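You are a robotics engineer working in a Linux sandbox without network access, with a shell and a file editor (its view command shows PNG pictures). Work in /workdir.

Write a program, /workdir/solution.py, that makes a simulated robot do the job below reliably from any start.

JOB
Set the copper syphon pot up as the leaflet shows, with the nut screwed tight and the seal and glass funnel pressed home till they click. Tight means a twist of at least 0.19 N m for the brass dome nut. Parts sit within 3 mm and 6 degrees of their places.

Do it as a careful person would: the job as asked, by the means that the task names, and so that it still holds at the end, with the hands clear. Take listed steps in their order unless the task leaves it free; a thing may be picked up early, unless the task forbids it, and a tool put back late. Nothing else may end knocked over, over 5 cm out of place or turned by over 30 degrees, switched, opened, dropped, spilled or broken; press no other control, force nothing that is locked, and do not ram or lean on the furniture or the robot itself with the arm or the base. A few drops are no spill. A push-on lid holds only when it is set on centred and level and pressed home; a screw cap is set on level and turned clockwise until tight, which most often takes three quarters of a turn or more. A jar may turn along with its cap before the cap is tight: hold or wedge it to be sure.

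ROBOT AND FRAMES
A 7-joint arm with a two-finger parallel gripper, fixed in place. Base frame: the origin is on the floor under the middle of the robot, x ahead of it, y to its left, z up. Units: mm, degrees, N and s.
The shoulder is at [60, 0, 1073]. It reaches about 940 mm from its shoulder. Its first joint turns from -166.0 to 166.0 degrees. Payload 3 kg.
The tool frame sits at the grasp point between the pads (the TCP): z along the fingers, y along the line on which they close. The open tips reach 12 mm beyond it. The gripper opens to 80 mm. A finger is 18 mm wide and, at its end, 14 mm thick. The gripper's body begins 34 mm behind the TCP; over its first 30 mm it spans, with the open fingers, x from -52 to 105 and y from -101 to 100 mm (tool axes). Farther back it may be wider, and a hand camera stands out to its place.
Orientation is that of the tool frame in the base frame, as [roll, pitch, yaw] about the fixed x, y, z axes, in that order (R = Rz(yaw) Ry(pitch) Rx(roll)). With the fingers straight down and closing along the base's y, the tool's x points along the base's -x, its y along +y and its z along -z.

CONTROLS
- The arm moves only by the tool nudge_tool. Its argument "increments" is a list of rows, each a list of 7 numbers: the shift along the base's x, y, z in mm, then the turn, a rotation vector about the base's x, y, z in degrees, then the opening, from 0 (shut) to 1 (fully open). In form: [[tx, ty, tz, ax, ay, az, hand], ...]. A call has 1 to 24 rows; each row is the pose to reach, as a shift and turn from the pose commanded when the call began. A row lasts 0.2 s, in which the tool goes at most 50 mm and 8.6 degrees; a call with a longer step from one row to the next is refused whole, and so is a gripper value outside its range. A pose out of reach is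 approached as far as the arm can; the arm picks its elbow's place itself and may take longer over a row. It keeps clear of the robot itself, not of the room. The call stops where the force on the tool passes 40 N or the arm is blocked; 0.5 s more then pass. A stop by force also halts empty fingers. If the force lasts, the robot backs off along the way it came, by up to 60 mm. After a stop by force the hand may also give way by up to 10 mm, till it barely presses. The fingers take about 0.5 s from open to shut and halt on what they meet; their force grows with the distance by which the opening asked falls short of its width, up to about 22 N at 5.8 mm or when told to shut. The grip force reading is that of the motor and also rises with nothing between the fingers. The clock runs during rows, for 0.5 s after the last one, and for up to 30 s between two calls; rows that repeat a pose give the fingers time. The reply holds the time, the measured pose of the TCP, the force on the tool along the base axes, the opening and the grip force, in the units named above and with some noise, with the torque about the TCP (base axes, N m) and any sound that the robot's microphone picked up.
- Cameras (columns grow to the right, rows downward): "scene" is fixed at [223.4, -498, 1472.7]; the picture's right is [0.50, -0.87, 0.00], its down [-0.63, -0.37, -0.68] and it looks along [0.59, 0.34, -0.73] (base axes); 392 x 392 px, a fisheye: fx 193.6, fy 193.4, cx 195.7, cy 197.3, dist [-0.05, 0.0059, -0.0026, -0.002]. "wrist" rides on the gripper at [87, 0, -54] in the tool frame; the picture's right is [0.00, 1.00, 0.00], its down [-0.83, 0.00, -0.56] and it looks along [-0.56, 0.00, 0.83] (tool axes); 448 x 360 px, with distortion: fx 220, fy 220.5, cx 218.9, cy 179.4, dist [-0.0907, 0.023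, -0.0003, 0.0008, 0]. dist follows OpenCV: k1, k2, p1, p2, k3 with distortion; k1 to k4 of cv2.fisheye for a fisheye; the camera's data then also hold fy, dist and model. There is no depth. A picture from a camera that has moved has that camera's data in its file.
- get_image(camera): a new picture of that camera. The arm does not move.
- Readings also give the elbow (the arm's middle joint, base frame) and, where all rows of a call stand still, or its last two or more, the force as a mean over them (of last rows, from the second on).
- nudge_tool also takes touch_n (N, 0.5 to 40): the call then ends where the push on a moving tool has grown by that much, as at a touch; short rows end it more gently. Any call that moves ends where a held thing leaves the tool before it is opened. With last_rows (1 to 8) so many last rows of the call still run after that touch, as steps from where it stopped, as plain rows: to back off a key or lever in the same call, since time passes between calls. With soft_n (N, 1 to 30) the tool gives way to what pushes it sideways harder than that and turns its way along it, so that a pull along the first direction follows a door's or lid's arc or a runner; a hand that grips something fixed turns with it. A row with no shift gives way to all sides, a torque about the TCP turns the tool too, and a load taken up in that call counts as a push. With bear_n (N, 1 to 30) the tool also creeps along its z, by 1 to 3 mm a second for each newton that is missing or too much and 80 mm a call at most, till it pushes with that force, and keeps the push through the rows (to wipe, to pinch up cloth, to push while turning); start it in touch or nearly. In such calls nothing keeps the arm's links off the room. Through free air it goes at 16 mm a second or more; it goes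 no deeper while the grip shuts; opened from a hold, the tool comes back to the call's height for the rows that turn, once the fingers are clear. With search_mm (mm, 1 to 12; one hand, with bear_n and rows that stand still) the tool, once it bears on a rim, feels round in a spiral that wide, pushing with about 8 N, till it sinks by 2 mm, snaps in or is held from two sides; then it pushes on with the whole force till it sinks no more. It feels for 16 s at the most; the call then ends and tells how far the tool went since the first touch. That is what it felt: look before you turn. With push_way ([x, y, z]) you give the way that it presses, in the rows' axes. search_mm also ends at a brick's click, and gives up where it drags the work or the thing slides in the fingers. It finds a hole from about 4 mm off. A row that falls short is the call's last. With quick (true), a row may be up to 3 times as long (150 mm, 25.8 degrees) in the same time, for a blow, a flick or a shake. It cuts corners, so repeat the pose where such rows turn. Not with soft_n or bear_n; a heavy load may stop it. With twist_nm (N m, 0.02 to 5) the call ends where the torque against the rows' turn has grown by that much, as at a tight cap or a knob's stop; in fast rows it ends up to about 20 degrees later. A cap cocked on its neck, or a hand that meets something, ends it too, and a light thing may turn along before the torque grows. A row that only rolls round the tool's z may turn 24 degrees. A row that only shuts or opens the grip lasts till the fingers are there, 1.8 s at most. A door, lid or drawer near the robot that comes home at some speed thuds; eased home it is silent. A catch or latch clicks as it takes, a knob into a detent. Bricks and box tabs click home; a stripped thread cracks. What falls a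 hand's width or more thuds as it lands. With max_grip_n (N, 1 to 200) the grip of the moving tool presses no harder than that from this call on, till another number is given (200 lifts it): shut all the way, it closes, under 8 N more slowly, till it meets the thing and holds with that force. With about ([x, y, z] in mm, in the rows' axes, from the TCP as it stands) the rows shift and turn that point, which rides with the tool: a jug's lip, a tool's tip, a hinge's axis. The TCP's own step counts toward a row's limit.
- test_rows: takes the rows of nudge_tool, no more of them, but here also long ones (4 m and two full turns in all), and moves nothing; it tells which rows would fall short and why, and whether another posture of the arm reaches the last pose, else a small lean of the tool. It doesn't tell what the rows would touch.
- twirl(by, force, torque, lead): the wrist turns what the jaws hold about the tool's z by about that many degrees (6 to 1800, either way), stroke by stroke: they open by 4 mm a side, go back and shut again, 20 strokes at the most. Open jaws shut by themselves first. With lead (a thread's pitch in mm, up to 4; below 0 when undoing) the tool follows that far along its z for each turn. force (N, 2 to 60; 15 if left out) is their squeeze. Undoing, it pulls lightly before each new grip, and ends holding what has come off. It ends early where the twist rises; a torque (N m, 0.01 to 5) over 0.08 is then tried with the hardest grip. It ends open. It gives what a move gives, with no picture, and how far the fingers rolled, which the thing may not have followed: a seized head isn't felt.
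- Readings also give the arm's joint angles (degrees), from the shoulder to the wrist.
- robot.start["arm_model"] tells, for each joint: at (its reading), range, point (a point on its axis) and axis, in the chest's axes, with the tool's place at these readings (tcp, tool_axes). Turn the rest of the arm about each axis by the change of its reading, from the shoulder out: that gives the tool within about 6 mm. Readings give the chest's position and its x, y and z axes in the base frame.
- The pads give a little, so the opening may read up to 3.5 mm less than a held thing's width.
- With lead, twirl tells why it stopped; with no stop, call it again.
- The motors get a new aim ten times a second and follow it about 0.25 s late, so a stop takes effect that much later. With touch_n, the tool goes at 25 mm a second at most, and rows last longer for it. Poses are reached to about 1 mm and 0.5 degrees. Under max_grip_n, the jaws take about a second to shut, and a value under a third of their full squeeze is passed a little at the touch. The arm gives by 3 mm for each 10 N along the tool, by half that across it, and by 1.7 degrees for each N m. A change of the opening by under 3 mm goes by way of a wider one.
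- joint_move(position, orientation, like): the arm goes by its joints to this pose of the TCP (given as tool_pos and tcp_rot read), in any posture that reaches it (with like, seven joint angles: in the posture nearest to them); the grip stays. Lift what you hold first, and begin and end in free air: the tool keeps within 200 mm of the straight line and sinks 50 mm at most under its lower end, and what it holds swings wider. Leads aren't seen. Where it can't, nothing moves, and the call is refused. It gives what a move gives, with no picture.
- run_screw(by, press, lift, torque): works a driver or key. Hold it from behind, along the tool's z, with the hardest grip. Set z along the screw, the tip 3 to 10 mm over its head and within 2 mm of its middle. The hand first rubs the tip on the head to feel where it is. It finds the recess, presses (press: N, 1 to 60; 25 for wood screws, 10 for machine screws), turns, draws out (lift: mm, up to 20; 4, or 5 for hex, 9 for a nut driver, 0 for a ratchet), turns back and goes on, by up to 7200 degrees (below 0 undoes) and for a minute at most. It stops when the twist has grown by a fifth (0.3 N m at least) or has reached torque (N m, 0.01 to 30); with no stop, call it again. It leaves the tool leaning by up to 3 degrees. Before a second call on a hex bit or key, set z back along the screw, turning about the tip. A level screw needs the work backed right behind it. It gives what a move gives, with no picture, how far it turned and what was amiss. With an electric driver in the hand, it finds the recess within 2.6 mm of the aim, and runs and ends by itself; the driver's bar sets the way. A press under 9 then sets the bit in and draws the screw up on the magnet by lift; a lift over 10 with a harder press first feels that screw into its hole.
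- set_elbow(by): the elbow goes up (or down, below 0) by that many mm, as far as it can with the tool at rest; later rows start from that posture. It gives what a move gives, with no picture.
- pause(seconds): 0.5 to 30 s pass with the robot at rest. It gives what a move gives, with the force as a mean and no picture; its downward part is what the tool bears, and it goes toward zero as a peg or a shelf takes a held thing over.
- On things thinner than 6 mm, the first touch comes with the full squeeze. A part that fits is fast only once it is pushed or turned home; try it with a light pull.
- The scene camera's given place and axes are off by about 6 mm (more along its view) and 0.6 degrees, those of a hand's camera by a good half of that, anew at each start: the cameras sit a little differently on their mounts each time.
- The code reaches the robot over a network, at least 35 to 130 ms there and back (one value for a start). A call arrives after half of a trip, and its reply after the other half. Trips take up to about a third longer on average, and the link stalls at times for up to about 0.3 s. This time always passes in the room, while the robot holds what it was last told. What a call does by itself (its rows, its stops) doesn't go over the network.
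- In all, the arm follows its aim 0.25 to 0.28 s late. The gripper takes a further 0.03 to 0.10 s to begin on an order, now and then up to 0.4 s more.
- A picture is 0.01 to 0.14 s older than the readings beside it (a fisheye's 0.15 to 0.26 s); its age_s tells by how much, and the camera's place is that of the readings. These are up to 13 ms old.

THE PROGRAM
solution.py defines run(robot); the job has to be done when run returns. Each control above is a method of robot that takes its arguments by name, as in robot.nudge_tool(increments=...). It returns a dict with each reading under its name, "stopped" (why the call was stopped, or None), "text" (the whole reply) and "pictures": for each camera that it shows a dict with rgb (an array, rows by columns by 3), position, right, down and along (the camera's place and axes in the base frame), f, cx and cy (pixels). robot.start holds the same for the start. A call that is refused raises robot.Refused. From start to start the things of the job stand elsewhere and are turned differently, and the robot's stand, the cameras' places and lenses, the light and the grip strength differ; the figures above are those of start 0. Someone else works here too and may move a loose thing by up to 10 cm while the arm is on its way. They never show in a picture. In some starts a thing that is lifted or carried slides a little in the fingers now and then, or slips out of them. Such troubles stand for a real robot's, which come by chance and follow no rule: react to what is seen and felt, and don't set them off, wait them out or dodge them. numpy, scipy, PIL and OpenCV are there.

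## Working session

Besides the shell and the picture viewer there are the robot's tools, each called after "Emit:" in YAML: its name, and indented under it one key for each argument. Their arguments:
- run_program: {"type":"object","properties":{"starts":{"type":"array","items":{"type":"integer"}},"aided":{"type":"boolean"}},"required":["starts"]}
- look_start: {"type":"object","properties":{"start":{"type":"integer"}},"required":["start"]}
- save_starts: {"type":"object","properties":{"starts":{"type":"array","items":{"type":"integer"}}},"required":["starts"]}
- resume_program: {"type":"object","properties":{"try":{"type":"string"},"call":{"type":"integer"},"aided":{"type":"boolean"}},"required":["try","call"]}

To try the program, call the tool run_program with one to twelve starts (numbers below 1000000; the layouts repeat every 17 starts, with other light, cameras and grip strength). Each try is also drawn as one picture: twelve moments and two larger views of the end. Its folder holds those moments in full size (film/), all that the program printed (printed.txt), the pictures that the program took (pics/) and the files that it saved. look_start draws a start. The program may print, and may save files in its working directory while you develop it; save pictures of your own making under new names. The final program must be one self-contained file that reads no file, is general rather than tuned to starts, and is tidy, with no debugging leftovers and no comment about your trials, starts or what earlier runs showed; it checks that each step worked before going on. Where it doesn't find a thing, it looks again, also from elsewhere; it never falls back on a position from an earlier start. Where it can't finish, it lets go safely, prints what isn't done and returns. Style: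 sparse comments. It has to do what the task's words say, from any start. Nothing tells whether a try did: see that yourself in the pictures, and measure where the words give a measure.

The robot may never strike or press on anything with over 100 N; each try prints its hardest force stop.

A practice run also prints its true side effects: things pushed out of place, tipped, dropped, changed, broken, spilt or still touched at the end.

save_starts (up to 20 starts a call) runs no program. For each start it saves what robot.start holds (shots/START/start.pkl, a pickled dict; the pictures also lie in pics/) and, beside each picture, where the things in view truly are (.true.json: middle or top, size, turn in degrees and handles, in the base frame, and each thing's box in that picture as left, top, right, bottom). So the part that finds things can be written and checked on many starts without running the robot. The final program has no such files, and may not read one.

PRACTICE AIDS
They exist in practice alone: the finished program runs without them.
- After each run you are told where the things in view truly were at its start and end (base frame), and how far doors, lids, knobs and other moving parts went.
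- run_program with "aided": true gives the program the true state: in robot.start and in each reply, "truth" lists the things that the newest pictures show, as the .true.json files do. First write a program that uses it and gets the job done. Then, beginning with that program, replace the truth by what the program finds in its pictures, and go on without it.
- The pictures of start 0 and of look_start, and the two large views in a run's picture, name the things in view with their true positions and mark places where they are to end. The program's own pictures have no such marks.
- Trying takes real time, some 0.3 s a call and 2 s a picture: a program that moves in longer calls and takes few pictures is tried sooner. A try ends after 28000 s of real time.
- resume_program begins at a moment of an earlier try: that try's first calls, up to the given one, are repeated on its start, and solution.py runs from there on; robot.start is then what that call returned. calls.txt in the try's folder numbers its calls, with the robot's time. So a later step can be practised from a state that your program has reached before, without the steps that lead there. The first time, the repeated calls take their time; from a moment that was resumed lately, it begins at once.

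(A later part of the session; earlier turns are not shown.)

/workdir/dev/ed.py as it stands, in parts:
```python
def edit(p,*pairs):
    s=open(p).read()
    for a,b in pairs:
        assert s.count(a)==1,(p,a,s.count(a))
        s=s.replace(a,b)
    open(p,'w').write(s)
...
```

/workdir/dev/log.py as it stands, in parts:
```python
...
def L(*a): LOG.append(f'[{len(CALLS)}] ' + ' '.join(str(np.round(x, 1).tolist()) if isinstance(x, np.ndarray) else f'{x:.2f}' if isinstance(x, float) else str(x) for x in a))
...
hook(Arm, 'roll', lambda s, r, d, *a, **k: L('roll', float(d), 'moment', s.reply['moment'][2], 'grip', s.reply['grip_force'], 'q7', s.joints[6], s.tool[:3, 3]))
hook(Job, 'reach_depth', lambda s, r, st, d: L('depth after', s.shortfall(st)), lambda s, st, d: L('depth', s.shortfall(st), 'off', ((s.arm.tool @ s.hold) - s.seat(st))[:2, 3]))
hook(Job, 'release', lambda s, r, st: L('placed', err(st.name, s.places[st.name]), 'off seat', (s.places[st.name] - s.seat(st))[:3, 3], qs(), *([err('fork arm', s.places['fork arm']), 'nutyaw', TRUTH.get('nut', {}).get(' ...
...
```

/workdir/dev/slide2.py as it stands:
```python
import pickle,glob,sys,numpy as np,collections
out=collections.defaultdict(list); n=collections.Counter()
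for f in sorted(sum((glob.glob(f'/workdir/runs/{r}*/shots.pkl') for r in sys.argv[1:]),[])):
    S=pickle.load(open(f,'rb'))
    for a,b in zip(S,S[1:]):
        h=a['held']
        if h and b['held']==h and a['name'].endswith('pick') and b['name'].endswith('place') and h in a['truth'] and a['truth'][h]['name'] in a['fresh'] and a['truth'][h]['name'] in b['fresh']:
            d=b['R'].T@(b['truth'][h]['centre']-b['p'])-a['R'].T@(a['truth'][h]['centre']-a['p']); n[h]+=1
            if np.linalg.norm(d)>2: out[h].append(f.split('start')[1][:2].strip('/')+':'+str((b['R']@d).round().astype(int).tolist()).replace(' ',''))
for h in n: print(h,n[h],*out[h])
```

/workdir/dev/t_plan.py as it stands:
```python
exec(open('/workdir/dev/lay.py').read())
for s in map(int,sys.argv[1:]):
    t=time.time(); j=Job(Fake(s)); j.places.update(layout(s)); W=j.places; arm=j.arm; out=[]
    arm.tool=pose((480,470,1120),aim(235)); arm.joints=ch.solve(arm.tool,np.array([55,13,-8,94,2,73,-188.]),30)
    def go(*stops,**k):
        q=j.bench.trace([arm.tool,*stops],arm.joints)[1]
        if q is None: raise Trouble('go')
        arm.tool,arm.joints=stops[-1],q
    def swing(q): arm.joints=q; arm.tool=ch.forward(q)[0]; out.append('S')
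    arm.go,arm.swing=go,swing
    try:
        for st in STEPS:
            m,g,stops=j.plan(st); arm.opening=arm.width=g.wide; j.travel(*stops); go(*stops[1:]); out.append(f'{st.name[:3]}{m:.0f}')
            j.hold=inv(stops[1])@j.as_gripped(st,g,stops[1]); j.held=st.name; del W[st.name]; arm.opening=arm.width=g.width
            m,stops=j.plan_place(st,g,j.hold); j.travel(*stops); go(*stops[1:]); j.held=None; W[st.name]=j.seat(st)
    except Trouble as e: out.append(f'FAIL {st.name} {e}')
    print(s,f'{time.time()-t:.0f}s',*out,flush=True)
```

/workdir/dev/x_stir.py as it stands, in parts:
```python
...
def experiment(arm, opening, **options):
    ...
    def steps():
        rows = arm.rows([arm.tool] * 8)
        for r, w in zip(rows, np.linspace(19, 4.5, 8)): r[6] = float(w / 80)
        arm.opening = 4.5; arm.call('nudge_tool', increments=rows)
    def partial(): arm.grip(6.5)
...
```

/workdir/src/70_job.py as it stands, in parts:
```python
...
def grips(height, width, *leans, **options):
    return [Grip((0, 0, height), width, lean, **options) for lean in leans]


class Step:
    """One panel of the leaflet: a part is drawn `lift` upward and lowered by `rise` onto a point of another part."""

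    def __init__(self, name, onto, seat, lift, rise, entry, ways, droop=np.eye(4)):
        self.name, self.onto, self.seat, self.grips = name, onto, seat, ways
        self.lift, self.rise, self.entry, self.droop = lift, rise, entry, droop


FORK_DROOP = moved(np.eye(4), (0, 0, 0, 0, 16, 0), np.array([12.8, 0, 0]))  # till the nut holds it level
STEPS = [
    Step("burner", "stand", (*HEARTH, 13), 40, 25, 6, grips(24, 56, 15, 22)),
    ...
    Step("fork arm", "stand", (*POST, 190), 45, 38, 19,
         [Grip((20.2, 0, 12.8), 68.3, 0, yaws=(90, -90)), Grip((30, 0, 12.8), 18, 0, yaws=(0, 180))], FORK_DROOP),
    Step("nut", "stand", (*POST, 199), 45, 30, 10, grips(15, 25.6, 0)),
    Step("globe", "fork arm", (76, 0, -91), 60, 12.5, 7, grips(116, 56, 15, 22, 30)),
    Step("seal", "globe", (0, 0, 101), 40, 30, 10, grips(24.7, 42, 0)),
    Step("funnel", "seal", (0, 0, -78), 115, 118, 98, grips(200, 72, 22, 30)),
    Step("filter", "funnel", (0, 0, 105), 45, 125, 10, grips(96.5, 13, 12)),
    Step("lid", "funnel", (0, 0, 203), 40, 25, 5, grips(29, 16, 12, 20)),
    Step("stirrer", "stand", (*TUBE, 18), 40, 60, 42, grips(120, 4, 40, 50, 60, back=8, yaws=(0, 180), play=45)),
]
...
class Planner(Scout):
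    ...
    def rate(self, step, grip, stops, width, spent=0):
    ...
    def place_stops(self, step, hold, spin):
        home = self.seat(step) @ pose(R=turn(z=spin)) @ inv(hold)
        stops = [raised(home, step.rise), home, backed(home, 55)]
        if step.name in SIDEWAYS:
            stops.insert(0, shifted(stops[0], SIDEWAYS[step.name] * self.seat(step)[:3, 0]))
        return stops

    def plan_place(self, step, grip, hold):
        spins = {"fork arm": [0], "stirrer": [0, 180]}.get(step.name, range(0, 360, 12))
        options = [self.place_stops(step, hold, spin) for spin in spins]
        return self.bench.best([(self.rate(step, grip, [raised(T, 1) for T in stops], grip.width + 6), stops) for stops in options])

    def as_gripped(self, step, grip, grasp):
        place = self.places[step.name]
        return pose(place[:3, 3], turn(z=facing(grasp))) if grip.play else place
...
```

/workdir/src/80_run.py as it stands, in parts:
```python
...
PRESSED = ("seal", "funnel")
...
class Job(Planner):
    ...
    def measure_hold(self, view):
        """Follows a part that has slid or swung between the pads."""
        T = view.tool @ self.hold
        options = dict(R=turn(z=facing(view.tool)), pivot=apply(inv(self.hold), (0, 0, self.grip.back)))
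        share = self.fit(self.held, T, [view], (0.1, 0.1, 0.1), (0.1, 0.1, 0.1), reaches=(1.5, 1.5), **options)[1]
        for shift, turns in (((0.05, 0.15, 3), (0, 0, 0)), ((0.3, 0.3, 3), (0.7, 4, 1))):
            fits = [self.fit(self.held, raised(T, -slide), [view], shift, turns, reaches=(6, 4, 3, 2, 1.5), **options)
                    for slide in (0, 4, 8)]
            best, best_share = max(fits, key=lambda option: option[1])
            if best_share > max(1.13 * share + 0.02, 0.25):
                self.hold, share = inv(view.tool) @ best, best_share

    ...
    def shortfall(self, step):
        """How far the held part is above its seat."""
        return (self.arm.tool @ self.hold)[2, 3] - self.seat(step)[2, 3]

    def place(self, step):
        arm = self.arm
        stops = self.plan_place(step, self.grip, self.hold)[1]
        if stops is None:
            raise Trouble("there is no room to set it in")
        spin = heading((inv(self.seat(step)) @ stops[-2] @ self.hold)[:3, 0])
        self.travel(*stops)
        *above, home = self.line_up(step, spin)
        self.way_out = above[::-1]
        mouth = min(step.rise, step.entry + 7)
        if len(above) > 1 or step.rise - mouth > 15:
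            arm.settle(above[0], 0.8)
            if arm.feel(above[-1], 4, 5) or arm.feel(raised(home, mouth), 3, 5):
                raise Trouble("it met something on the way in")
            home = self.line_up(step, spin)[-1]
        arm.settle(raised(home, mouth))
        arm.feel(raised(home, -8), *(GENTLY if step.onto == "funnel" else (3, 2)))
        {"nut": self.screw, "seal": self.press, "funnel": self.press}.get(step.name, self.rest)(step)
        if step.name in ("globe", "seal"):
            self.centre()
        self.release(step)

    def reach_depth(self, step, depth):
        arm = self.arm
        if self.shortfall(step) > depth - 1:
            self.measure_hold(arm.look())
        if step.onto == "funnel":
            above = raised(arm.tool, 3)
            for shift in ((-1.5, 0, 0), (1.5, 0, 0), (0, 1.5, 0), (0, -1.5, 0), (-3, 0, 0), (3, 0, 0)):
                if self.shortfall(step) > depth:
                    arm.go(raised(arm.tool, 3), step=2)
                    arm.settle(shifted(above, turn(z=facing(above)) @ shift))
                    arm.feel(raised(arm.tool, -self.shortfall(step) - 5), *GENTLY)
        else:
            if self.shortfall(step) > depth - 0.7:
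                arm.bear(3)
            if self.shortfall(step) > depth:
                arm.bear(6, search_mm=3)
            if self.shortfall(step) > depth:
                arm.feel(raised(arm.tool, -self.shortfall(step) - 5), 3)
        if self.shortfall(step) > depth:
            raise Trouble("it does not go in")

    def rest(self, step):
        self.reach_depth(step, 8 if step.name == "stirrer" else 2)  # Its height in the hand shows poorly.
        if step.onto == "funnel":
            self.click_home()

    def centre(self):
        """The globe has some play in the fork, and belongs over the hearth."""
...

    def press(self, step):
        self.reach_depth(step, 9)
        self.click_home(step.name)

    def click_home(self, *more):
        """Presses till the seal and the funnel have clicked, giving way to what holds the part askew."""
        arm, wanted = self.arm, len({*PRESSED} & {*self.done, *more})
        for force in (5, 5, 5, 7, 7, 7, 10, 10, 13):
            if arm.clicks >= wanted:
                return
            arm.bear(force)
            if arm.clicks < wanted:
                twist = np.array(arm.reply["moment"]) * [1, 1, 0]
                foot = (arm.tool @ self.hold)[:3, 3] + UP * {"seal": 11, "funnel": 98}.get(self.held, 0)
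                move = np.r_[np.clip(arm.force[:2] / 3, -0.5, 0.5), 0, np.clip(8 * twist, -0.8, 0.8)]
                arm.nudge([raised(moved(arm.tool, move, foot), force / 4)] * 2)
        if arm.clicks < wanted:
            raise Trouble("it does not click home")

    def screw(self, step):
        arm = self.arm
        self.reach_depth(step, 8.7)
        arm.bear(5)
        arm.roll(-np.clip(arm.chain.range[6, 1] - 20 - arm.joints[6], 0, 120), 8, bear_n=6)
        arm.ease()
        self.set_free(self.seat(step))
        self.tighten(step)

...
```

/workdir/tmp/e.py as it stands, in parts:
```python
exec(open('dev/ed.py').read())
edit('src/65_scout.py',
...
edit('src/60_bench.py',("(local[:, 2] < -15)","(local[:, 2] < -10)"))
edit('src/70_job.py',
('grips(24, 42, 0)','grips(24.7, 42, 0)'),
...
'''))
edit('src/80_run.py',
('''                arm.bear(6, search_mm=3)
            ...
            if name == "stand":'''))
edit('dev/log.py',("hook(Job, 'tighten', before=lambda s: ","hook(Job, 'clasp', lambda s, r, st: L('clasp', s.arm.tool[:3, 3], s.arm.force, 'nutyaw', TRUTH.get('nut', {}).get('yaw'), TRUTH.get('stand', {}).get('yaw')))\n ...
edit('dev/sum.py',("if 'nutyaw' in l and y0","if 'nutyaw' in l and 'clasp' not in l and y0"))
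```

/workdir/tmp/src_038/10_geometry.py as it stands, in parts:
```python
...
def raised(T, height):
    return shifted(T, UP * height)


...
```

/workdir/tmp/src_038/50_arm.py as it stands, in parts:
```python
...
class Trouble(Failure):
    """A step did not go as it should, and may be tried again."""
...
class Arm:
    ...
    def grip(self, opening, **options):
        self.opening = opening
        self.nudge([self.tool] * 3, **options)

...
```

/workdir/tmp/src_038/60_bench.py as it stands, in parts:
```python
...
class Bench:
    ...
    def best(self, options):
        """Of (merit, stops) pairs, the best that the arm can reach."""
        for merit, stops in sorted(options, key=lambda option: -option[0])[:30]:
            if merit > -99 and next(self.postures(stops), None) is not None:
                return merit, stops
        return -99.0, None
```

View /workdir/tmp/s.png

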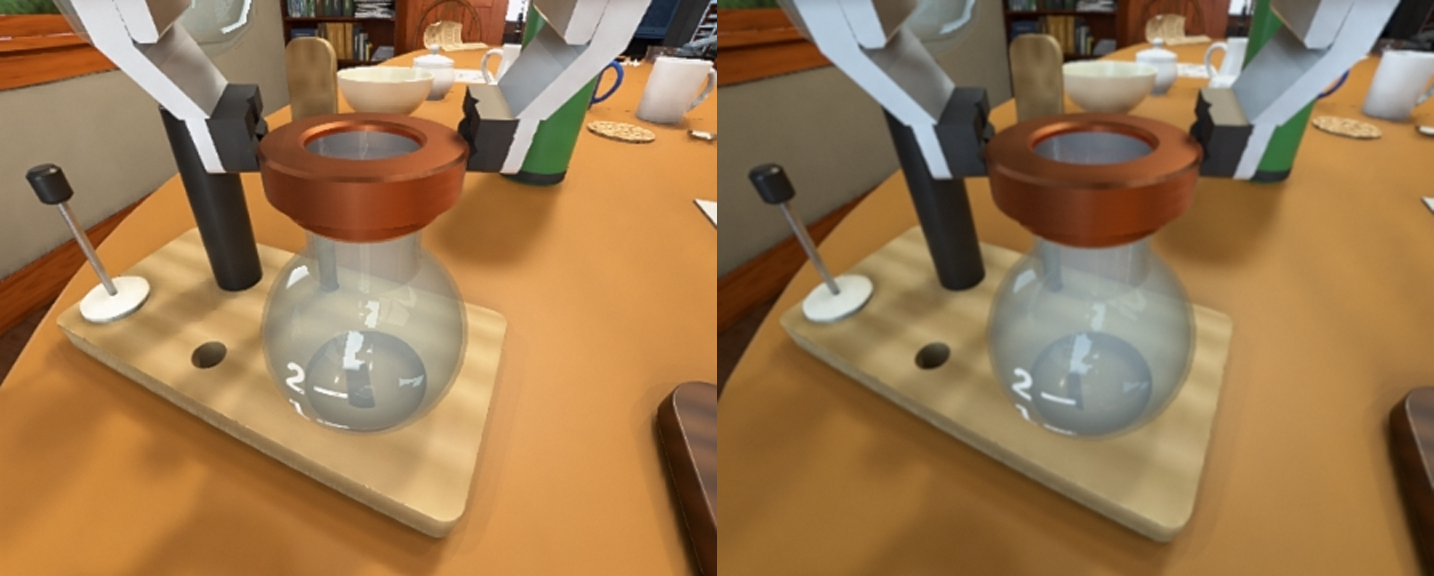

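```bash
cd /workdir && python3 - <<'E'
exec(open('dev/ed.py').read())
edit('src/70_job.py',
('''    """One panel of the leaflet: a part is drawn `lift` upward and lowered by `rise` onto a point of another part."""

    def __init__(self, name, onto, seat, lift, rise, entry, ways, droop=np.eye(4)):
        self.name, self.onto, self.seat, self.grips = name, onto, seat, ways
        self.lift, self.rise, self.entry, self.droop = lift, rise, entry, droop
''','''    """One panel of the leaflet: a part is drawn `lift` upward and lowered by `rise` onto a point of another part.

    It begins to engage `entry` above that point, and is in once it is within `depth`, at worst `slack` more.
    """

    def __init__(self, name, onto, seat, lift, rise, entry, ways, depth=2, slack=0, droop=np.eye(4)):
        self.name, self.onto, self.seat, self.grips, self.droop = name, onto, seat, ways, droop
        self.lift, self.rise, self.entry, self.depth, self.slack = lift, rise, entry, depth, slack
'''),
('yaws=(0, 180))], FORK_DROOP)','yaws=(0, 180))], droop=FORK_DROOP)'),
('grips(15, 25.6, 0))','grips(15, 25.6, 0), depth=8.7)'),
('grips(116, 56, 15, 22, 30))','grips(113, 56, 15, 22, 30), depth=4)'),
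('grips(24.7, 42, 0))','grips(24.7, 42, 0), depth=9)'),
('grips(200, 72, 22, 30))','grips(200, 72, 22, 30), depth=9)'),
('yaws=(0, 180), play=45))','yaws=(0, 180), play=45), slack=14)'),
('''        options = [self.place_stops(step, hold, spin) for spin in spins]
        return self.bench.best([(self.rate(step, grip, [raised(T, 1) for T in stops], grip.width + 6), stops) for stops in options])
''','''        options = [self.place_stops(step, hold, spin) for spin in spins]
        short = 4 if step.name == "globe" else 1  # The fingertips may meet the fork just before the collar does.
        return self.bench.best([(self.rate(step, grip, [raised(T, short) for T in stops], grip.width + 6), stops)
                                for stops in options])
'''))
edit('src/80_run.py',
('''        """Follows a part that has slid or swung between the pads."""
''','''        """Follows a part that has slid or swung between the pads; the stirrer, seen edge-on, would mislead."""
        if self.held == "stirrer":
            return
'''),
('''        {"nut": self.screw, "seal": self.press, "funnel": self.press}.get(step.name, self.rest)(step)
''','''        self.reach_depth(step)
        if step.name == "nut":
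            self.screw(step)
        if step.name in PRESSED or step.onto == "funnel":
            self.click_home(step.name)
'''),
('''    def reach_depth(self, step, depth):
        arm = self.arm
''','''    def reach_depth(self, step):
        arm, depth = self.arm, step.depth
'''),
('''        if self.shortfall(step) > depth:
            raise Trouble("it does not go in")
''','''        if self.shortfall(step) > depth + step.slack:
            raise Trouble("it does not go in")
'''),
('''    def rest(self, step):
        self.reach_depth(step, 8 if step.name == "stirrer" else 2)  # Its height in the hand shows poorly.
        if step.onto == "funnel":
            self.click_home()

''',''),
('''    def press(self, step):
        self.reach_depth(step, 9)
        self.click_home(step.name)

''',''),
('def click_home(self, *more):','def click_home(self, name):'),
('{*self.done, *more}','{*self.done, name}'),
('''        self.reach_depth(step, 8.7)
''',''))
edit('dev/log.py',("lambda s, r, st, d: L('depth after', s.shortfall(st)), lambda s, st, d:","lambda s, r, st: L('depth after', s.shortfall(st)), lambda s, st:"))
E
dev/build.sh dev/log.py; grep -n "def place" -A75 src/80_run.py | sed -n 18,62p; (OMP_NUM_THREADS=1 python3 dev/t_plan.py 0 14 16 & OMP_NUM_THREADS=1 python3 dev/t_plan.py 3 5 10; wait)
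```

```text
1743 solution.py
139-        self.reach_depth(step)
140-        if step.name == "nut":
141-            self.screw(step)
142-        if step.name in PRESSED or step.onto == "funnel":
143-            self.click_home(step.name)
144-        if step.name in ("globe", "seal"):
145-            self.centre()
146-        self.release(step)
147-
148-    def reach_depth(self, step):
149-        arm, depth = self.arm, step.depth
150-        if self.shortfall(step) > depth - 1:
151-            self.measure_hold(arm.look())
152-        if step.onto == "funnel":
153-            above = raised(arm.tool, 3)
154-            for shift in ((-1.5, 0, 0), (1.5, 0, 0), (0, 1.5, 0), (0, -1.5, 0), (-3, 0, 0), (3, 0, 0)):
155-                if self.shortfall(step) > depth:
156-                    arm.go(raised(arm.tool, 3), step=2)
157-                    arm.settle(shifted(above, turn(z=facing(above)) @ shift))
158-                    arm.feel(raised(arm.tool, -self.shortfall(step) - 5), *GENTLY)
159-        else:
160-            if self.shortfall(step) > depth - 0.7:
161-                arm.bear(3)
162-            if self.shortfall(step) > depth:
163-                arm.bear(6, search_mm=3)
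164-            if self.shortfall(step) > depth:
165-                arm.feel(raised(arm.tool, -self.shortfall(step) - 5), 3)
166-        if self.shortfall(step) > depth + step.slack:
167-            raise Trouble("it does not go in")
168-
169-    def centre(self):
170-        """The globe has some play in the fork, and belongs over the hearth."""
171-        arm = self.arm
172-        arm.ease()
173-        miss = (self.places["stand"] @ pose((*HEARTH, 0)) - arm.tool @ self.hold)[:3, 3] * [1, 1, 0]
174-        arm.nudge([shifted(arm.tool, unit(miss) * min(0.55 * norm(miss), 1.8))] * 2)
175-
176-    def click_home(self, name):
177-        """Presses till the seal and the funnel have clicked, giving way to what holds the part askew."""
178-        arm, wanted = self.arm, len({*PRESSED} & {*self.done, name})
179-        for force in (5, 5, 5, 7, 7, 7, 10, 10, 13):
180-            if arm.clicks >= wanted:
181-                return
182-            arm.bear(force)
183-            if arm.clicks < wanted:
3 67s bur16 wic10 S S snu17 win17 for18 nut18 glo18 sea18 fun17 fil15 lid18 sti9
0 68s bur16 wic8 S S snu17 win17 for18 nut17 glo14 sea18 fun18 fil15 lid18 sti9
14 61s bur16 wic10 S S snu17 win17 for17 nut18 glo17 sea18 fun18 fil15 lid18 sti10 S
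5 69s bur16 wic8 S S snu17 win17 for17 nut18 glo17 sea18 fun17 fil15 lid18 sti10
16 76s bur16 S wic10 S S snu17 win17 for16 nut18 glo18 sea18 fun18 fil15 lid18 sti12
10 73s bur16 S wic10 S S snu17 win17 for17 nut18 glo17 sea18 fun18 fil15 lid18 sti7
```

Emit:
run_program:
  starts: [86,87,88,89,90,91,92,93,94,95,96,101]
  aided: true

```text
start 86: the program ran to its end; ended at 998 s after 422 calls; force stops 0; side effects: none; picture: runs/042_start86/film.png
truly, at the start (base frame, mm): copper spirit burner middle [621.0, 378.0, 769.0], turned -47.0 degrees; white wick holder middle [367.0, 701.0, 775.0], turned -27.0 degrees; steel snuffer middle [462.0, 386.0, 761.0], turned -58.0 degrees; steel windscreen middle [676.0, 260.0, 777.0], turned -27.0 degrees; copper fork arm middle [306.0, 567.0, 754.0], turned -56.0 degrees; collared glass globe middle [443.0, 687.0, 818.0], turned -27.0 degrees; white cloth filter middle [300.0, 741.0, 803.0], turned -27.0 degrees; copper syphon lid middle [688.0, 444.0, 764.0], turned -44.0 degrees; round handled stirrer middle [423.0, 750.0, 823.0], turned -27.0 degrees; brass dome nut middle [424.0, 418.0, 761.0], turned -27.0 degrees; red rubber seal middle [505.0, 346.0, 760.0], turned -7.0 degrees; small glass funnel middle [368.0, 761.0, 877.0], turned -27.0 degrees; walnut syphon stand middle [535.0, 493.0, 854.0], turned -45.0 degrees
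truly, at the end (base frame, mm): copper spirit burner middle [547.0, 480.0, 782.0], turned 27.0 degrees; steel windscreen middle [547.0, 481.0, 814.0], turned 36.0 degrees; copper fork arm middle [524.0, 504.0, 944.0], turned -48.0 degrees; collared glass globe middle [546.0, 480.0, 905.0], turned -72.0 degrees; white cloth filter middle [546.0, 480.0, 1025.0], turned -48.0 degrees; copper syphon lid middle [546.0, 480.0, 1089.0], turned -92.0 degrees; brass dome nut middle [495.0, 535.0, 960.0], turned -53.0 degrees; red rubber seal middle [546.0, 480.0, 960.0], turned 5.0 degrees; small glass funnel middle [546.0, 480.0, 977.0], turned -48.0 degrees; walnut syphon stand middle [535.0, 494.0, 854.0], turned -46.0 degrees
The syphon pot is set up.

start 87: the program ran to its end; ended at 1023 s after 439 calls; force stops 0; side effects: none; picture: runs/042_start87/film.png
truly, at the start (base frame, mm): copper spirit burner middle [621.0, 385.0, 769.0], turned -47.0 degrees; white wick holder middle [360.0, 691.0, 775.0], turned -28.0 degrees; steel snuffer middle [508.0, 354.0, 761.0], turned -40.0 degrees; steel windscreen middle [648.0, 289.0, 777.0], turned -8.0 degrees; copper fork arm middle [334.0, 553.0, 754.0], turned -34.0 degrees; collared glass globe middle [436.0, 676.0, 818.0], turned -28.0 degrees; white cloth filter middle [294.0, 733.0, 803.0], turned -28.0 degrees; copper syphon lid middle [692.0, 439.0, 764.0], turned -54.0 degrees; round handled stirrer middle [418.0, 740.0, 823.0], turned -28.0 degrees; brass dome nut middle [407.0, 473.0, 761.0], turned -68.0 degrees; red rubber seal middle [567.0, 338.0, 760.0], turned -49.0 degrees; small glass funnel middle [362.0, 751.0, 877.0], turned -28.0 degrees; walnut syphon stand middle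 [535.0, 493.0, 854.0], turned -45.0 degrees; beech drying board middle [388.0, 715.0, 810.0], turned -28.0 degrees
truly, at the end (base frame, mm): copper spirit burner middle [548.0, 481.0, 782.0], turned 148.0 degrees; steel windscreen middle [548.0, 481.0, 814.0], turned 55.0 degrees; copper fork arm middle [523.0, 504.0, 944.0], turned -47.0 degrees; collared glass globe middle [546.0, 481.0, 905.0], turned -71.0 degrees; white cloth filter middle [546.0, 481.0, 1025.0], turned -50.0 degrees; copper syphon lid middle [546.0, 481.0, 1089.0], turned -102.0 degrees; brass dome nut middle [494.0, 536.0, 960.0], turned -86.0 degrees; red rubber seal middle [546.0, 481.0, 960.0], turned -61.0 degrees; small glass funnel middle [546.0, 481.0, 977.0], turned -48.0 degrees; walnut syphon stand middle [535.0, 494.0, 854.0], turned -46.0 degrees
The syphon pot is set up.

start 88: the program ran to its end; ended at 942 s after 415 calls; force stops 0; side effects: none; picture: runs/042_start88/film.png
truly, at the start (base frame, mm): copper spirit burner middle [644.0, 399.0, 769.0], turned -59.0 degrees; white wick holder middle [361.0, 715.0, 775.0], turned -32.0 degrees; steel snuffer middle [453.0, 361.0, 761.0], turned -23.0 degrees; steel windscreen middle [628.0, 264.0, 777.0], turned -45.0 degrees; copper fork arm middle [363.0, 567.0, 754.0], turned -34.0 degrees; collared glass globe middle [435.0, 694.0, 818.0], turned -32.0 degrees; white cloth filter middle [298.0, 761.0, 803.0], turned -32.0 degrees; copper syphon lid middle [765.0, 347.0, 764.0], turned -41.0 degrees; round handled stirrer middle [422.0, 759.0, 823.0], turned -32.0 degrees; brass dome nut middle [453.0, 429.0, 761.0], turned -74.0 degrees; red rubber seal middle [516.0, 313.0, 760.0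], turned -29.0 degrees; small glass funnel middle [368.0, 774.0, 877.0], turned -32.0 degrees
truly, at the end (base frame, mm): copper spirit burner middle [547.0, 481.0, 782.0], turned 123.0 degrees; steel windscreen middle [547.0, 481.0, 814.0], turned 17.0 degrees; copper fork arm middle [523.0, 503.0, 944.0], turned -47.0 degrees; collared glass globe middle [546.0, 479.0, 905.0], turned -72.0 degrees; white cloth filter middle [547.0, 478.0, 1025.0], turned -59.0 degrees; copper syphon lid middle [546.0, 479.0, 1089.0], turned -28.0 degrees; brass dome nut middle [494.0, 534.0, 960.0], turned -101.0 degrees; red rubber seal middle [546.0, 479.0, 960.0], turned -17.0 degrees; small glass funnel middle [546.0, 479.0, 977.0], turned -59.0 degrees; walnut syphon stand middle [534.0, 493.0, 854.0], turned -46.0 degrees
The syphon pot is set up.

start 89: the program ran to its end; ended at 1123 s after 441 calls; force stops 0; side effects: none; picture: runs/042_start89/film.png
truly, at the start (base frame, mm): copper spirit burner middle [623.0, 389.0, 769.0], turned -45.0 degrees; white wick holder middle [398.0, 694.0, 775.0], turned -15.0 degrees; steel snuffer middle [423.0, 458.0, 761.0], turned -57.0 degrees; steel windscreen middle [632.0, 269.0, 777.0], turned -53.0 degrees; copper fork arm middle [338.0, 560.0, 754.0], turned -49.0 degrees; collared glass globe middle [475.0, 696.0, 818.0], turned -15.0 degrees; white cloth filter middle [324.0, 720.0, 803.0], turned -15.0 degrees; copper syphon lid middle [766.0, 356.0, 764.0], turned -55.0 degrees; round handled stirrer middle [443.0, 754.0, 823.0], turned -15.0 degrees; brass dome nut middle [454.0, 404.0, 761.0], turned -42.0 degrees; red rubber seal middle [516.0, 356.0, 760.0], turned -29.0 degrees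; small glass funnel middle [387.0, 753.0, 877.0], turned -15.0 degrees
truly, at the end (base frame, mm): steel windscreen middle [547.0, 480.0, 814.0], turned -146.0 degrees; copper fork arm middle [523.0, 503.0, 944.0], turned -48.0 degrees; collared glass globe middle [545.0, 479.0, 905.0], turned -97.0 degrees; white cloth filter middle [545.0, 478.0, 1025.0], turned -36.0 degrees; copper syphon lid middle [545.0, 478.0, 1089.0], turned -43.0 degrees; brass dome nut middle [494.0, 535.0, 960.0], turned -59.0 degrees; red rubber seal middle [545.0, 479.0, 960.0], turned -17.0 degrees; small glass funnel middle [545.0, 479.0, 977.0], turned -36.0 degrees; walnut syphon stand middle [535.0, 493.0, 854.0], turned -46.0 degrees
windscreen: it slipped out of the fingers
The syphon pot is set up.

start 90: the program ran to its end; ended at 1137 s after 438 calls; force stops 0; side effects: none; picture: runs/042_start90/film.png
truly, at the start (base frame, mm): copper spirit burner middle [642.0, 405.0, 769.0], turned -43.0 degrees; white wick holder middle [374.0, 712.0, 775.0], turned -24.0 degrees; steel snuffer middle [518.0, 357.0, 761.0], turned -22.0 degrees; steel windscreen middle [654.0, 280.0, 777.0], turned -60.0 degrees; copper fork arm middle [300.0, 578.0, 754.0], turned -67.0 degrees; collared glass globe middle [450.0, 703.0, 818.0], turned -24.0 degrees; white cloth filter middle [305.0, 749.0, 803.0], turned -24.0 degrees; copper syphon lid middle [780.0, 361.0, 764.0], turned -26.0 degrees; round handled stirrer middle [428.0, 765.0, 823.0], turned -24.0 degrees; brass dome nut middle [403.0, 438.0, 761.0], turned -62.0 degrees; red rubber seal middle [472.0, 397.0, 760.0], turned -57.0 degrees; small glass funnel middle [372.0, 772.0, 877.0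], turned -24.0 degrees
truly, at the end (base frame, mm): copper spirit burner middle [547.0, 481.0, 782.0], turned 141.0 degrees; steel windscreen middle [547.0, 481.0, 814.0], turned 4.0 degrees; copper fork arm middle [523.0, 503.0, 944.0], turned -47.0 degrees; collared glass globe middle [545.0, 479.0, 905.0], turned -71.0 degrees; white cloth filter middle [545.0, 479.0, 1025.0], turned -47.0 degrees; copper syphon lid middle [546.0, 480.0, 1089.0], turned -14.0 degrees; brass dome nut middle [494.0, 534.0, 960.0], turned -84.0 degrees; red rubber seal middle [545.0, 479.0, 960.0], turned -61.0 degrees; small glass funnel middle [545.0, 479.0, 977.0], turned -47.0 degrees; walnut syphon stand middle [535.0, 493.0, 854.0], turned -45.0 degrees
The syphon pot is set up.

start 91: the program ran to its end; ended at 956 s after 450 calls; force stops 0; side effects: none; picture: runs/042_start91/film.png
truly, at the start (base frame, mm): copper spirit burner middle [646.0, 405.0, 769.0], turned -23.0 degrees; white wick holder middle [342.0, 703.0, 775.0], turned -47.0 degrees; steel snuffer middle [477.0, 387.0, 761.0], turned -12.0 degrees; steel windscreen middle [734.0, 279.0, 777.0], turned -54.0 degrees; copper fork arm middle [340.0, 538.0, 754.0], turned -24.0 degrees; collared glass globe middle [409.0, 664.0, 818.0], turned -47.0 degrees; white cloth filter middle [294.0, 765.0, 803.0], turned -47.0 degrees; copper syphon lid middle [772.0, 365.0, 764.0], turned -42.0 degrees; round handled stirrer middle [413.0, 731.0, 823.0], turned -47.0 degrees; brass dome nut middle [423.0, 421.0, 761.0], turned -56.0 degrees; red rubber seal middle [578.0, 317.0, 760.0], turned -60.0 degrees; small glass funnel middle [364.0, 759.0, 877.0], turned -47.0 degrees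; walnut syphon stand middle [535.0, 493.0, 854.0], turned -45.0 degrees
truly, at the end (base frame, mm): copper spirit burner middle [548.0, 481.0, 782.0], turned 40.0 degrees; steel windscreen middle [548.0, 482.0, 814.0], turned 9.0 degrees; copper fork arm middle [523.0, 504.0, 944.0], turned -47.0 degrees; collared glass globe middle [547.0, 479.0, 905.0], turned -68.0 degrees; white cloth filter middle [547.0, 479.0, 1025.0], turned -68.0 degrees; copper syphon lid middle [547.0, 479.0, 1089.0], turned -29.0 degrees; brass dome nut middle [494.0, 535.0, 960.0], turned -76.0 degrees; red rubber seal middle [547.0, 479.0, 960.0], turned -47.0 degrees; small glass funnel middle [547.0, 479.0, 977.0], turned -70.0 degrees; walnut syphon stand middle [534.0, 494.0, 854.0], turned -45.0 degrees
globe: it slipped out of the fingers
The syphon pot is set up.

start 92: the program ran to its end; ended at 939 s after 400 calls; force stops 0; side effects: none; picture: runs/042_start92/film.png
truly, at the start (base frame, mm): copper spirit burner middle [646.0, 394.0, 769.0], turned -43.0 degrees; white wick holder middle [344.0, 713.0, 775.0], turned -38.0 degrees; steel snuffer middle [441.0, 369.0, 761.0], turned -9.0 degrees; steel windscreen middle [658.0, 264.0, 777.0], turned -52.0 degrees; copper fork arm middle [332.0, 563.0, 754.0], turned -42.0 degrees; collared glass globe middle [416.0, 685.0, 818.0], turned -38.0 degrees; white cloth filter middle [286.0, 766.0, 803.0], turned -38.0 degrees; copper syphon lid middle [782.0, 377.0, 764.0], turned -41.0 degrees; round handled stirrer middle [409.0, 751.0, 823.0], turned -38.0 degrees; brass dome nut middle [389.0, 468.0, 761.0], turned -17.0 degrees; red rubber seal middle [592.0, 340.0, 760.0], turned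 -49.0 degrees; small glass funnel middle [357.0, 772.0, 877.0], turned -38.0 degrees
truly, at the end (base frame, mm): copper spirit burner middle [548.0, 481.0, 782.0], turned 44.0 degrees; steel windscreen middle [548.0, 481.0, 814.0], turned 11.0 degrees; copper fork arm middle [524.0, 504.0, 944.0], turned -47.0 degrees; collared glass globe middle [545.0, 479.0, 905.0], turned -71.0 degrees; white cloth filter middle [545.0, 479.0, 1025.0], turned -59.0 degrees; copper syphon lid middle [546.0, 479.0, 1089.0], turned -29.0 degrees; brass dome nut middle [495.0, 535.0, 960.0], turned -61.0 degrees; red rubber seal middle [545.0, 479.0, 960.0], turned -60.0 degrees; small glass funnel middle [545.0, 479.0, 977.0], turned -59.0 degrees; walnut syphon stand middle [535.0, 494.0, 854.0], turned -45.0 degrees
The syphon pot is set up.

start 93: the program ran to its end; ended at 1015 s after 439 calls; force stops 0; side effects: none; picture: runs/042_start93/film.png
truly, at the start (base frame, mm): copper spirit burner middle [636.0, 382.0, 769.0], turned -43.0 degrees; white wick holder middle [406.0, 698.0, 775.0], turned -36.0 degrees; steel snuffer middle [430.0, 434.0, 761.0], turned -40.0 degrees; steel windscreen middle [690.0, 311.0, 777.0], turned -24.0 degrees; copper fork arm middle [350.0, 621.0, 754.0], turned -36.0 degrees; collared glass globe middle [478.0, 672.0, 818.0], turned -36.0 degrees; white cloth filter middle [347.0, 749.0, 803.0], turned -36.0 degrees; copper syphon lid middle [747.0, 387.0, 764.0], turned -45.0 degrees; round handled stirrer middle [470.0, 738.0, 823.0], turned -36.0 degrees; brass dome nut middle [410.0, 545.0, 761.0], turned -50.0 degrees; red rubber seal middle [483.0, 375.0, 760.0], turned -40.0 degrees; small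 glass funnel middle [417.0, 757.0, 877.0], turned -36.0 degrees; walnut syphon stand middle [535.0, 493.0, 854.0], turned -45.0 degrees
truly, at the end (base frame, mm): copper spirit burner middle [548.0, 481.0, 782.0], turned 138.0 degrees; steel snuffer middle [547.0, 481.0, 822.0], turned -3.0 degrees; steel windscreen middle [547.0, 481.0, 814.0], turned 26.0 degrees; copper fork arm middle [524.0, 505.0, 944.0], turned -48.0 degrees; collared glass globe middle [547.0, 479.0, 905.0], turned -119.0 degrees; white cloth filter middle [347.0, 749.0, 803.0], turned -36.0 degrees; copper syphon lid middle [747.0, 387.0, 764.0], turned -45.0 degrees; round handled stirrer middle [470.0, 738.0, 823.0], turned -36.0 degrees; brass dome nut middle [495.0, 537.0, 960.0], turned -86.0 degrees; red rubber seal middle [417.0, 757.0, 880.0], turned -5.0 degrees; small glass funnel middle [417.0, 757.0, 897.0], turned -37.0 degrees; beech drying board middle [437.0, 717.0, 810.0], turned -36.0 degrees; walnut syphon stand middle [535.0, 494.0, 854.0], turned -47.0 degrees
funnel: it does not click home
funnel: it does not click home
funnel: it does not click home
funnel: it is not found
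funnel: it is not found
funnel: it is not found
Stopped: the funnel would not go in its place. Not done: funnel, filter, lid, stirrer.

start 94: the program ran to its end; ended at 891 s after 376 calls; force stops 0; side effects: none; picture: runs/042_start94/film.png
truly, at the start (base frame, mm): copper spirit burner middle [637.0, 380.0, 769.0], turned -49.0 degrees; steel snuffer middle [484.0, 325.0, 761.0], turned -65.0 degrees; steel windscreen middle [697.0, 260.0, 777.0], turned -61.0 degrees; copper fork arm middle [339.0, 605.0, 754.0], turned -58.0 degrees; collared glass globe middle [484.0, 711.0, 818.0], turned -21.0 degrees; white cloth filter middle [336.0, 751.0, 803.0], turned -21.0 degrees; copper syphon lid middle [753.0, 369.0, 764.0], turned -43.0 degrees; round handled stirrer middle [458.0, 772.0, 823.0], turned -21.0 degrees; brass dome nut middle [473.0, 423.0, 761.0], turned -62.0 degrees; red rubber seal middle [583.0, 295.0, 760.0], turned -42.0 degrees; small glass funnel middle [402.0, 777.0, 877.0], turned -21.0 degrees
truly, at the end (base frame, mm): copper spirit burner middle [546.0, 478.0, 782.0], turned 35.0 degrees; steel windscreen middle [547.0, 478.0, 814.0], turned 0.0 degrees; copper fork arm middle [523.0, 502.0, 944.0], turned -50.0 degrees; collared glass globe middle [544.0, 477.0, 905.0], turned -74.0 degrees; white cloth filter middle [543.0, 477.0, 1025.0], turned -38.0 degrees; copper syphon lid middle [544.0, 477.0, 1089.0], turned -34.0 degrees; round handled stirrer middle [606.0, 466.0, 838.0], turned 132.0 degrees; brass dome nut middle [495.0, 535.0, 960.0], turned -96.0 degrees; red rubber seal middle [544.0, 477.0, 960.0], turned -33.0 degrees; small glass funnel middle [544.0, 477.0, 977.0], turned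 -39.0 degrees; walnut syphon stand middle [534.0, 492.0, 854.0], turned -48.0 degrees
truly, parts that move: dial turns from 0 (shut) to 355 (open) degrees: 0 at the start, 0 to 0 on the way, 0 at the end
The syphon pot is set up.

start 95: the program ran to its end; ended at 912 s after 414 calls; force stops 0; side effects: none; picture: runs/042_start95/film.png
truly, at the start (base frame, mm): copper spirit burner middle [644.0, 380.0, 769.0], turned -46.0 degrees; steel snuffer middle [497.0, 349.0, 761.0], turned -12.0 degrees; steel windscreen middle [696.0, 249.0, 777.0], turned -19.0 degrees; copper fork arm middle [304.0, 547.0, 754.0], turned -64.0 degrees; collared glass globe middle [422.0, 635.0, 818.0], turned -64.0 degrees; white cloth filter middle [340.0, 764.0, 803.0], turned -64.0 degrees; copper syphon lid middle [778.0, 340.0, 764.0], turned -41.0 degrees; round handled stirrer middle [444.0, 697.0, 823.0], turned -64.0 degrees; brass dome nut middle [433.0, 415.0, 761.0], turned -39.0 degrees; red rubber seal middle [547.0, 300.0, 760.0], turned -13.0 degrees; small glass funnel middle [406.0, 738.0, 877.0], turned -64.0 degrees; walnut syphon stand middle [535.0, 493.0, 854.0], turned -45.0 degrees
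truly, at the end (base frame, mm): copper fork arm middle [523.0, 504.0, 944.0], turned -47.0 degrees; collared glass globe middle [546.0, 480.0, 905.0], turned -107.0 degrees; white cloth filter middle [546.0, 481.0, 1025.0], turned -58.0 degrees; copper syphon lid middle [546.0, 480.0, 1089.0], turned -29.0 degrees; brass dome nut middle [494.0, 536.0, 960.0], turned -73.0 degrees; red rubber seal middle [546.0, 480.0, 960.0], turned 0.0 degrees; small glass funnel middle [546.0, 480.0, 977.0], turned -83.0 degrees; walnut syphon stand middle [534.0, 494.0, 854.0], turned -46.0 degrees
The syphon pot is set up.

start 96: the program ran to its end; ended at 939 s after 408 calls; force stops 0; side effects: none; picture: runs/042_start96/film.png
truly, at the start (base frame, mm): copper spirit burner middle [622.0, 384.0, 769.0], turned -39.0 degrees; steel snuffer middle [499.0, 362.0, 761.0], turned -68.0 degrees; steel windscreen middle [677.0, 272.0, 777.0], turned -12.0 degrees; copper fork arm middle [343.0, 530.0, 754.0], turned -43.0 degrees; collared glass globe middle [440.0, 674.0, 818.0], turned -26.0 degrees; white cloth filter middle [297.0, 726.0, 803.0], turned -26.0 degrees; copper syphon lid middle [742.0, 389.0, 764.0], turned -52.0 degrees; brass dome nut middle [444.0, 395.0, 761.0], turned -41.0 degrees; red rubber seal middle [590.0, 307.0, 760.0], turned -30.0 degrees; small glass funnel middle [364.0, 746.0, 877.0], turned -26.0 degrees; walnut syphon stand middle [535.0, 493.0, 854.0], turned -45.0 degrees
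truly, at the end (base frame, mm): steel windscreen middle [549.0, 485.0, 814.0], turned 54.0 degrees; copper fork arm middle [523.0, 507.0, 944.0], turned -45.0 degrees; collared glass globe middle [548.0, 483.0, 905.0], turned -117.0 degrees; white cloth filter middle [548.0, 483.0, 1025.0], turned -45.0 degrees; copper syphon lid middle [548.0, 483.0, 1089.0], turned -37.0 degrees; brass dome nut middle [492.0, 537.0, 960.0], turned -55.0 degrees; red rubber seal middle [548.0, 483.0, 960.0], turned -16.0 degrees; small glass funnel middle [548.0, 483.0, 977.0], turned -44.0 degrees; walnut syphon stand middle [535.0, 497.0, 854.0], turned -43.0 degrees
The syphon pot is set up.

start 101: the program ran to its end; ended at 1069 s after 481 calls; force stops 0; side effects: none; picture: runs/042_start101/film.png
truly, at the start (base frame, mm): copper spirit burner middle [630.0, 381.0, 769.0], turned -46.0 degrees; steel snuffer middle [441.0, 414.0, 761.0], turned -56.0 degrees; steel windscreen middle [687.0, 279.0, 777.0], turned -26.0 degrees; copper fork arm middle [314.0, 561.0, 754.0], turned -61.0 degrees; collared glass globe middle [384.0, 660.0, 818.0], turned -51.0 degrees; white cloth filter middle [276.0, 769.0, 803.0], turned -51.0 degrees; copper syphon lid middle [762.0, 377.0, 764.0], turned -39.0 degrees; brass dome nut middle [394.0, 465.0, 761.0], turned -73.0 degrees; red rubber seal middle [533.0, 304.0, 760.0], turned -59.0 degrees; small glass funnel middle [346.0, 758.0, 877.0], turned -51.0 degrees; walnut syphon stand middle [535.0, 493.0, 854.0], turned -45.0 degrees
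truly, at the end (base frame, mm): copper fork arm middle [523.0, 502.0, 944.0], turned -48.0 degrees; collared glass globe middle [545.0, 477.0, 905.0], turned -72.0 degrees; white cloth filter middle [545.0, 477.0, 1025.0], turned -67.0 degrees; copper syphon lid middle [545.0, 477.0, 1089.0], turned -27.0 degrees; brass dome nut middle [494.0, 534.0, 960.0], turned -92.0 degrees; red rubber seal middle [545.0, 477.0, 960.0], turned -46.0 degrees; small glass funnel middle [545.0, 477.0, 977.0], turned -71.0 degrees; walnut syphon stand middle [534.0, 492.0, 854.0], turned -46.0 degrees
lid: it slipped out of the fingers
lid: it slipped out of the fingers
The syphon pot is set up.
```

```bash
cd /workdir; python3 dev/slide2.py 042; r=runs/042_start93; sed -n "$(grep -n '== seal place' $r/log.txt | head -1 | cut -d: -f1),\$p" $r/log.txt | grep -v "shot\|follow stand" | sed 's/nudge_tool//; s/stopped in row.*//' | cut -c1-130 | head -42; for r in runs/042_start91 runs/042_start101; do grep -B3 -A0 "left the tool" $r/log.txt | cut -c1-190; done
```

```text
burner 12
wick holder 12
snuffer 12
windscreen 12
fork arm 12 92:[0,0,-5]
nut 12 96:[0,0,-3]
globe 12 89:[0,1,-2]
seal 12 92:[0,-1,-5] 95:[1,0,-4]
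funnel 12
filter 11 10:[-1,1,-4] 95:[0,0,-2]
lid 11
stirrer 9
[271] == seal place  t 694.30
[274] hold err [0.9, 0.9, -0.0] tilt 0.4/0 [-0.8, 0.1, 24.9] q 0.59 0.60 0.59 0.20 0.66 0.66 0.25
[274] follow globe err [0.4, -0.2, -0.0] tilt 0.0/0 q 0.61
[279]     {'touch_n': 3} [545.8, 480.7, 974.5] F [0.8, -0.6, -1.6] w 40.10 
[279] depth -0.40 off [-0.0, 0.6]
[279] depth after -0.40
[280] release -0.10
[284] see seal err [-0.0, -0.4, 0.0] tilt 0.0/0 q 0.68
[284] placed err [-0.0, -0.4, 0.0] tilt 0.0/0 off seat [1.0, -0.4, 0.0] q 
[284] == funnel pick  t 714.20
[287] see funnel err [0.0, -0.3, 0.5] tilt 0.0/0 q 0.56 0.56 0.56
[297] picked 70.60 lean 22 yaw 64.84 q 0.40
[297] == funnel place  t 734.40
[300] hold err [-0.5, -0.3, 0.7] tilt 0.4/0 [74.3, -0.4, 185.6] q 0.43 0.42 0.37 0.29 0.45 0.39 0.29
[300] follow seal err [0.1, 0.1, 0.0] tilt 0.0/0 q 0.54
[304]     {'touch_n': 3} [547.2, 481.3, 1166.4] F [0.7, 0.2, -0.2] w 70.60 
[304] depth 94.50 off [0.8, -0.1]
[306] hold err [-0.6, -0.0, 0.1] tilt 0.3/0 [74.3, -0.4, 185.6] q 0.43 0.42 0.37 0.30 0.45 0.39 0.31
[307]     {'bear_n': 3} [546.9, 480.9, 1158.1] F [-0.26, -0.23, -0.82] w 70.60   
[308]     {'bear_n': 6, 'search_mm': 3} [546.7, 481.4, 1078.4] F [-0.11, 0.04, -1.1] w 70.60   
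[308] depth after 6.50
[309]     {'bear_n': 5} [546.7, 481.4, 1072.2] F [-0.64, -0.86, 1.84] w 70.60  snap, pop 
[311]     {'bear_n': 5} [547.9, 481.3, 1072.3] F [-0.5, -0.4, 3.58] w 70.60   
[313]     {'bear_n': 5} [547.5, 480.2, 1072.3] F [-0.05, -0.22, 3.53] w 70.60   
[315]     {'bear_n': 7} [547.1, 480.3, 1072.2] F [0.01, -0.44, 5.51] w 70.60   
[317]     {'bear_n': 7} [547.0, 480.3, 1072.2] F [0.07, -0.32, 5.44] w 70.60   
[319]     {'bear_n': 7} [546.9, 480.2, 1072.2] F [0.27, -0.01, 5.51] w 70.60   
[321]     {'bear_n': 10} [547.3, 480.2, 1072.2] F [-0.8, -0.39, 8.08] w 70.60   
[323]     {'bear_n': 10} [545.9, 480.2, 1072.2] F [0.44, 0.05, 8.03] w 70.60   
[325]     {'bear_n': 13} [546.8, 479.2, 1072.0] F [-0.02, -0.28, 11.1] w 70.60   
[326] == funnel REGROUP funnel: it does not click home t 792.60
[327] SEEK stand
[333] see board no truth q 0.64
[333] see lid err [0.2, 0.5, -0.4] tilt 0.0/0 q 0.69
[333] see stand err [-0.7, -0.4, 2.6] tilt 0.0/0 yaw -46.8/-47.0 q 0.54
[333] == funnel place  t 807.90
[336] hold err [0.3, 0.7, 1.2] tilt 0.1/1 [74.3, -0.4, 185.6] q 0.33 0.36 0.30 0.22 0.39 0.33 0.24
[336] follow seal err [-0.6, 1.9, -117.0] tilt 0.0/1 q 0.22
[343]     {'touch_n': 3} [546.5, 480.3, 1073.2] F [0.1, 0.6, 1.7] w 70.60 
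[343] depth 1.30 off [-0.2, -0.4]
[343] depth after 1.30
[344]     {'bear_n': 5} [546.3, 480.2, 1072.3] F [-0.24, -0.25, 2.59] w 70.60   
[240]   shot 39
[241] see globe err [0.1, -0.0, 0.0] tilt 0.0/0 q 0.63
[251]   shot 40
[253]    nudge_tool {} [408.8, 665.3, 934.5] F [0.6, 0.2, -0.8] w 0.10 stopped in row 8: the held thing left the tool; the commanded pose is   
[357]   shot 58
[359] picked 16.10 lean 12 yaw 28.04 q 0.65
[359] == lid place  t 812.00
[360]    nudge_tool {} [714.1, 352.8, 1137.1] F [-0.6, -0.8, 1.7] w 0.10 stopped in row 14: the held thing left the tool; the commanded pose is thud 
--
[393]   shot 66
[395] picked 15.90 lean 12 yaw 28.36 q 0.67
[395] == lid place  t 895.70
[396]    nudge_tool {} [705.3, 349.7, 985.0] F [-1.1, -0.7, 2.7] w 0.00 stopped in row 9: the held thing left the tool; the commanded pose is   
```

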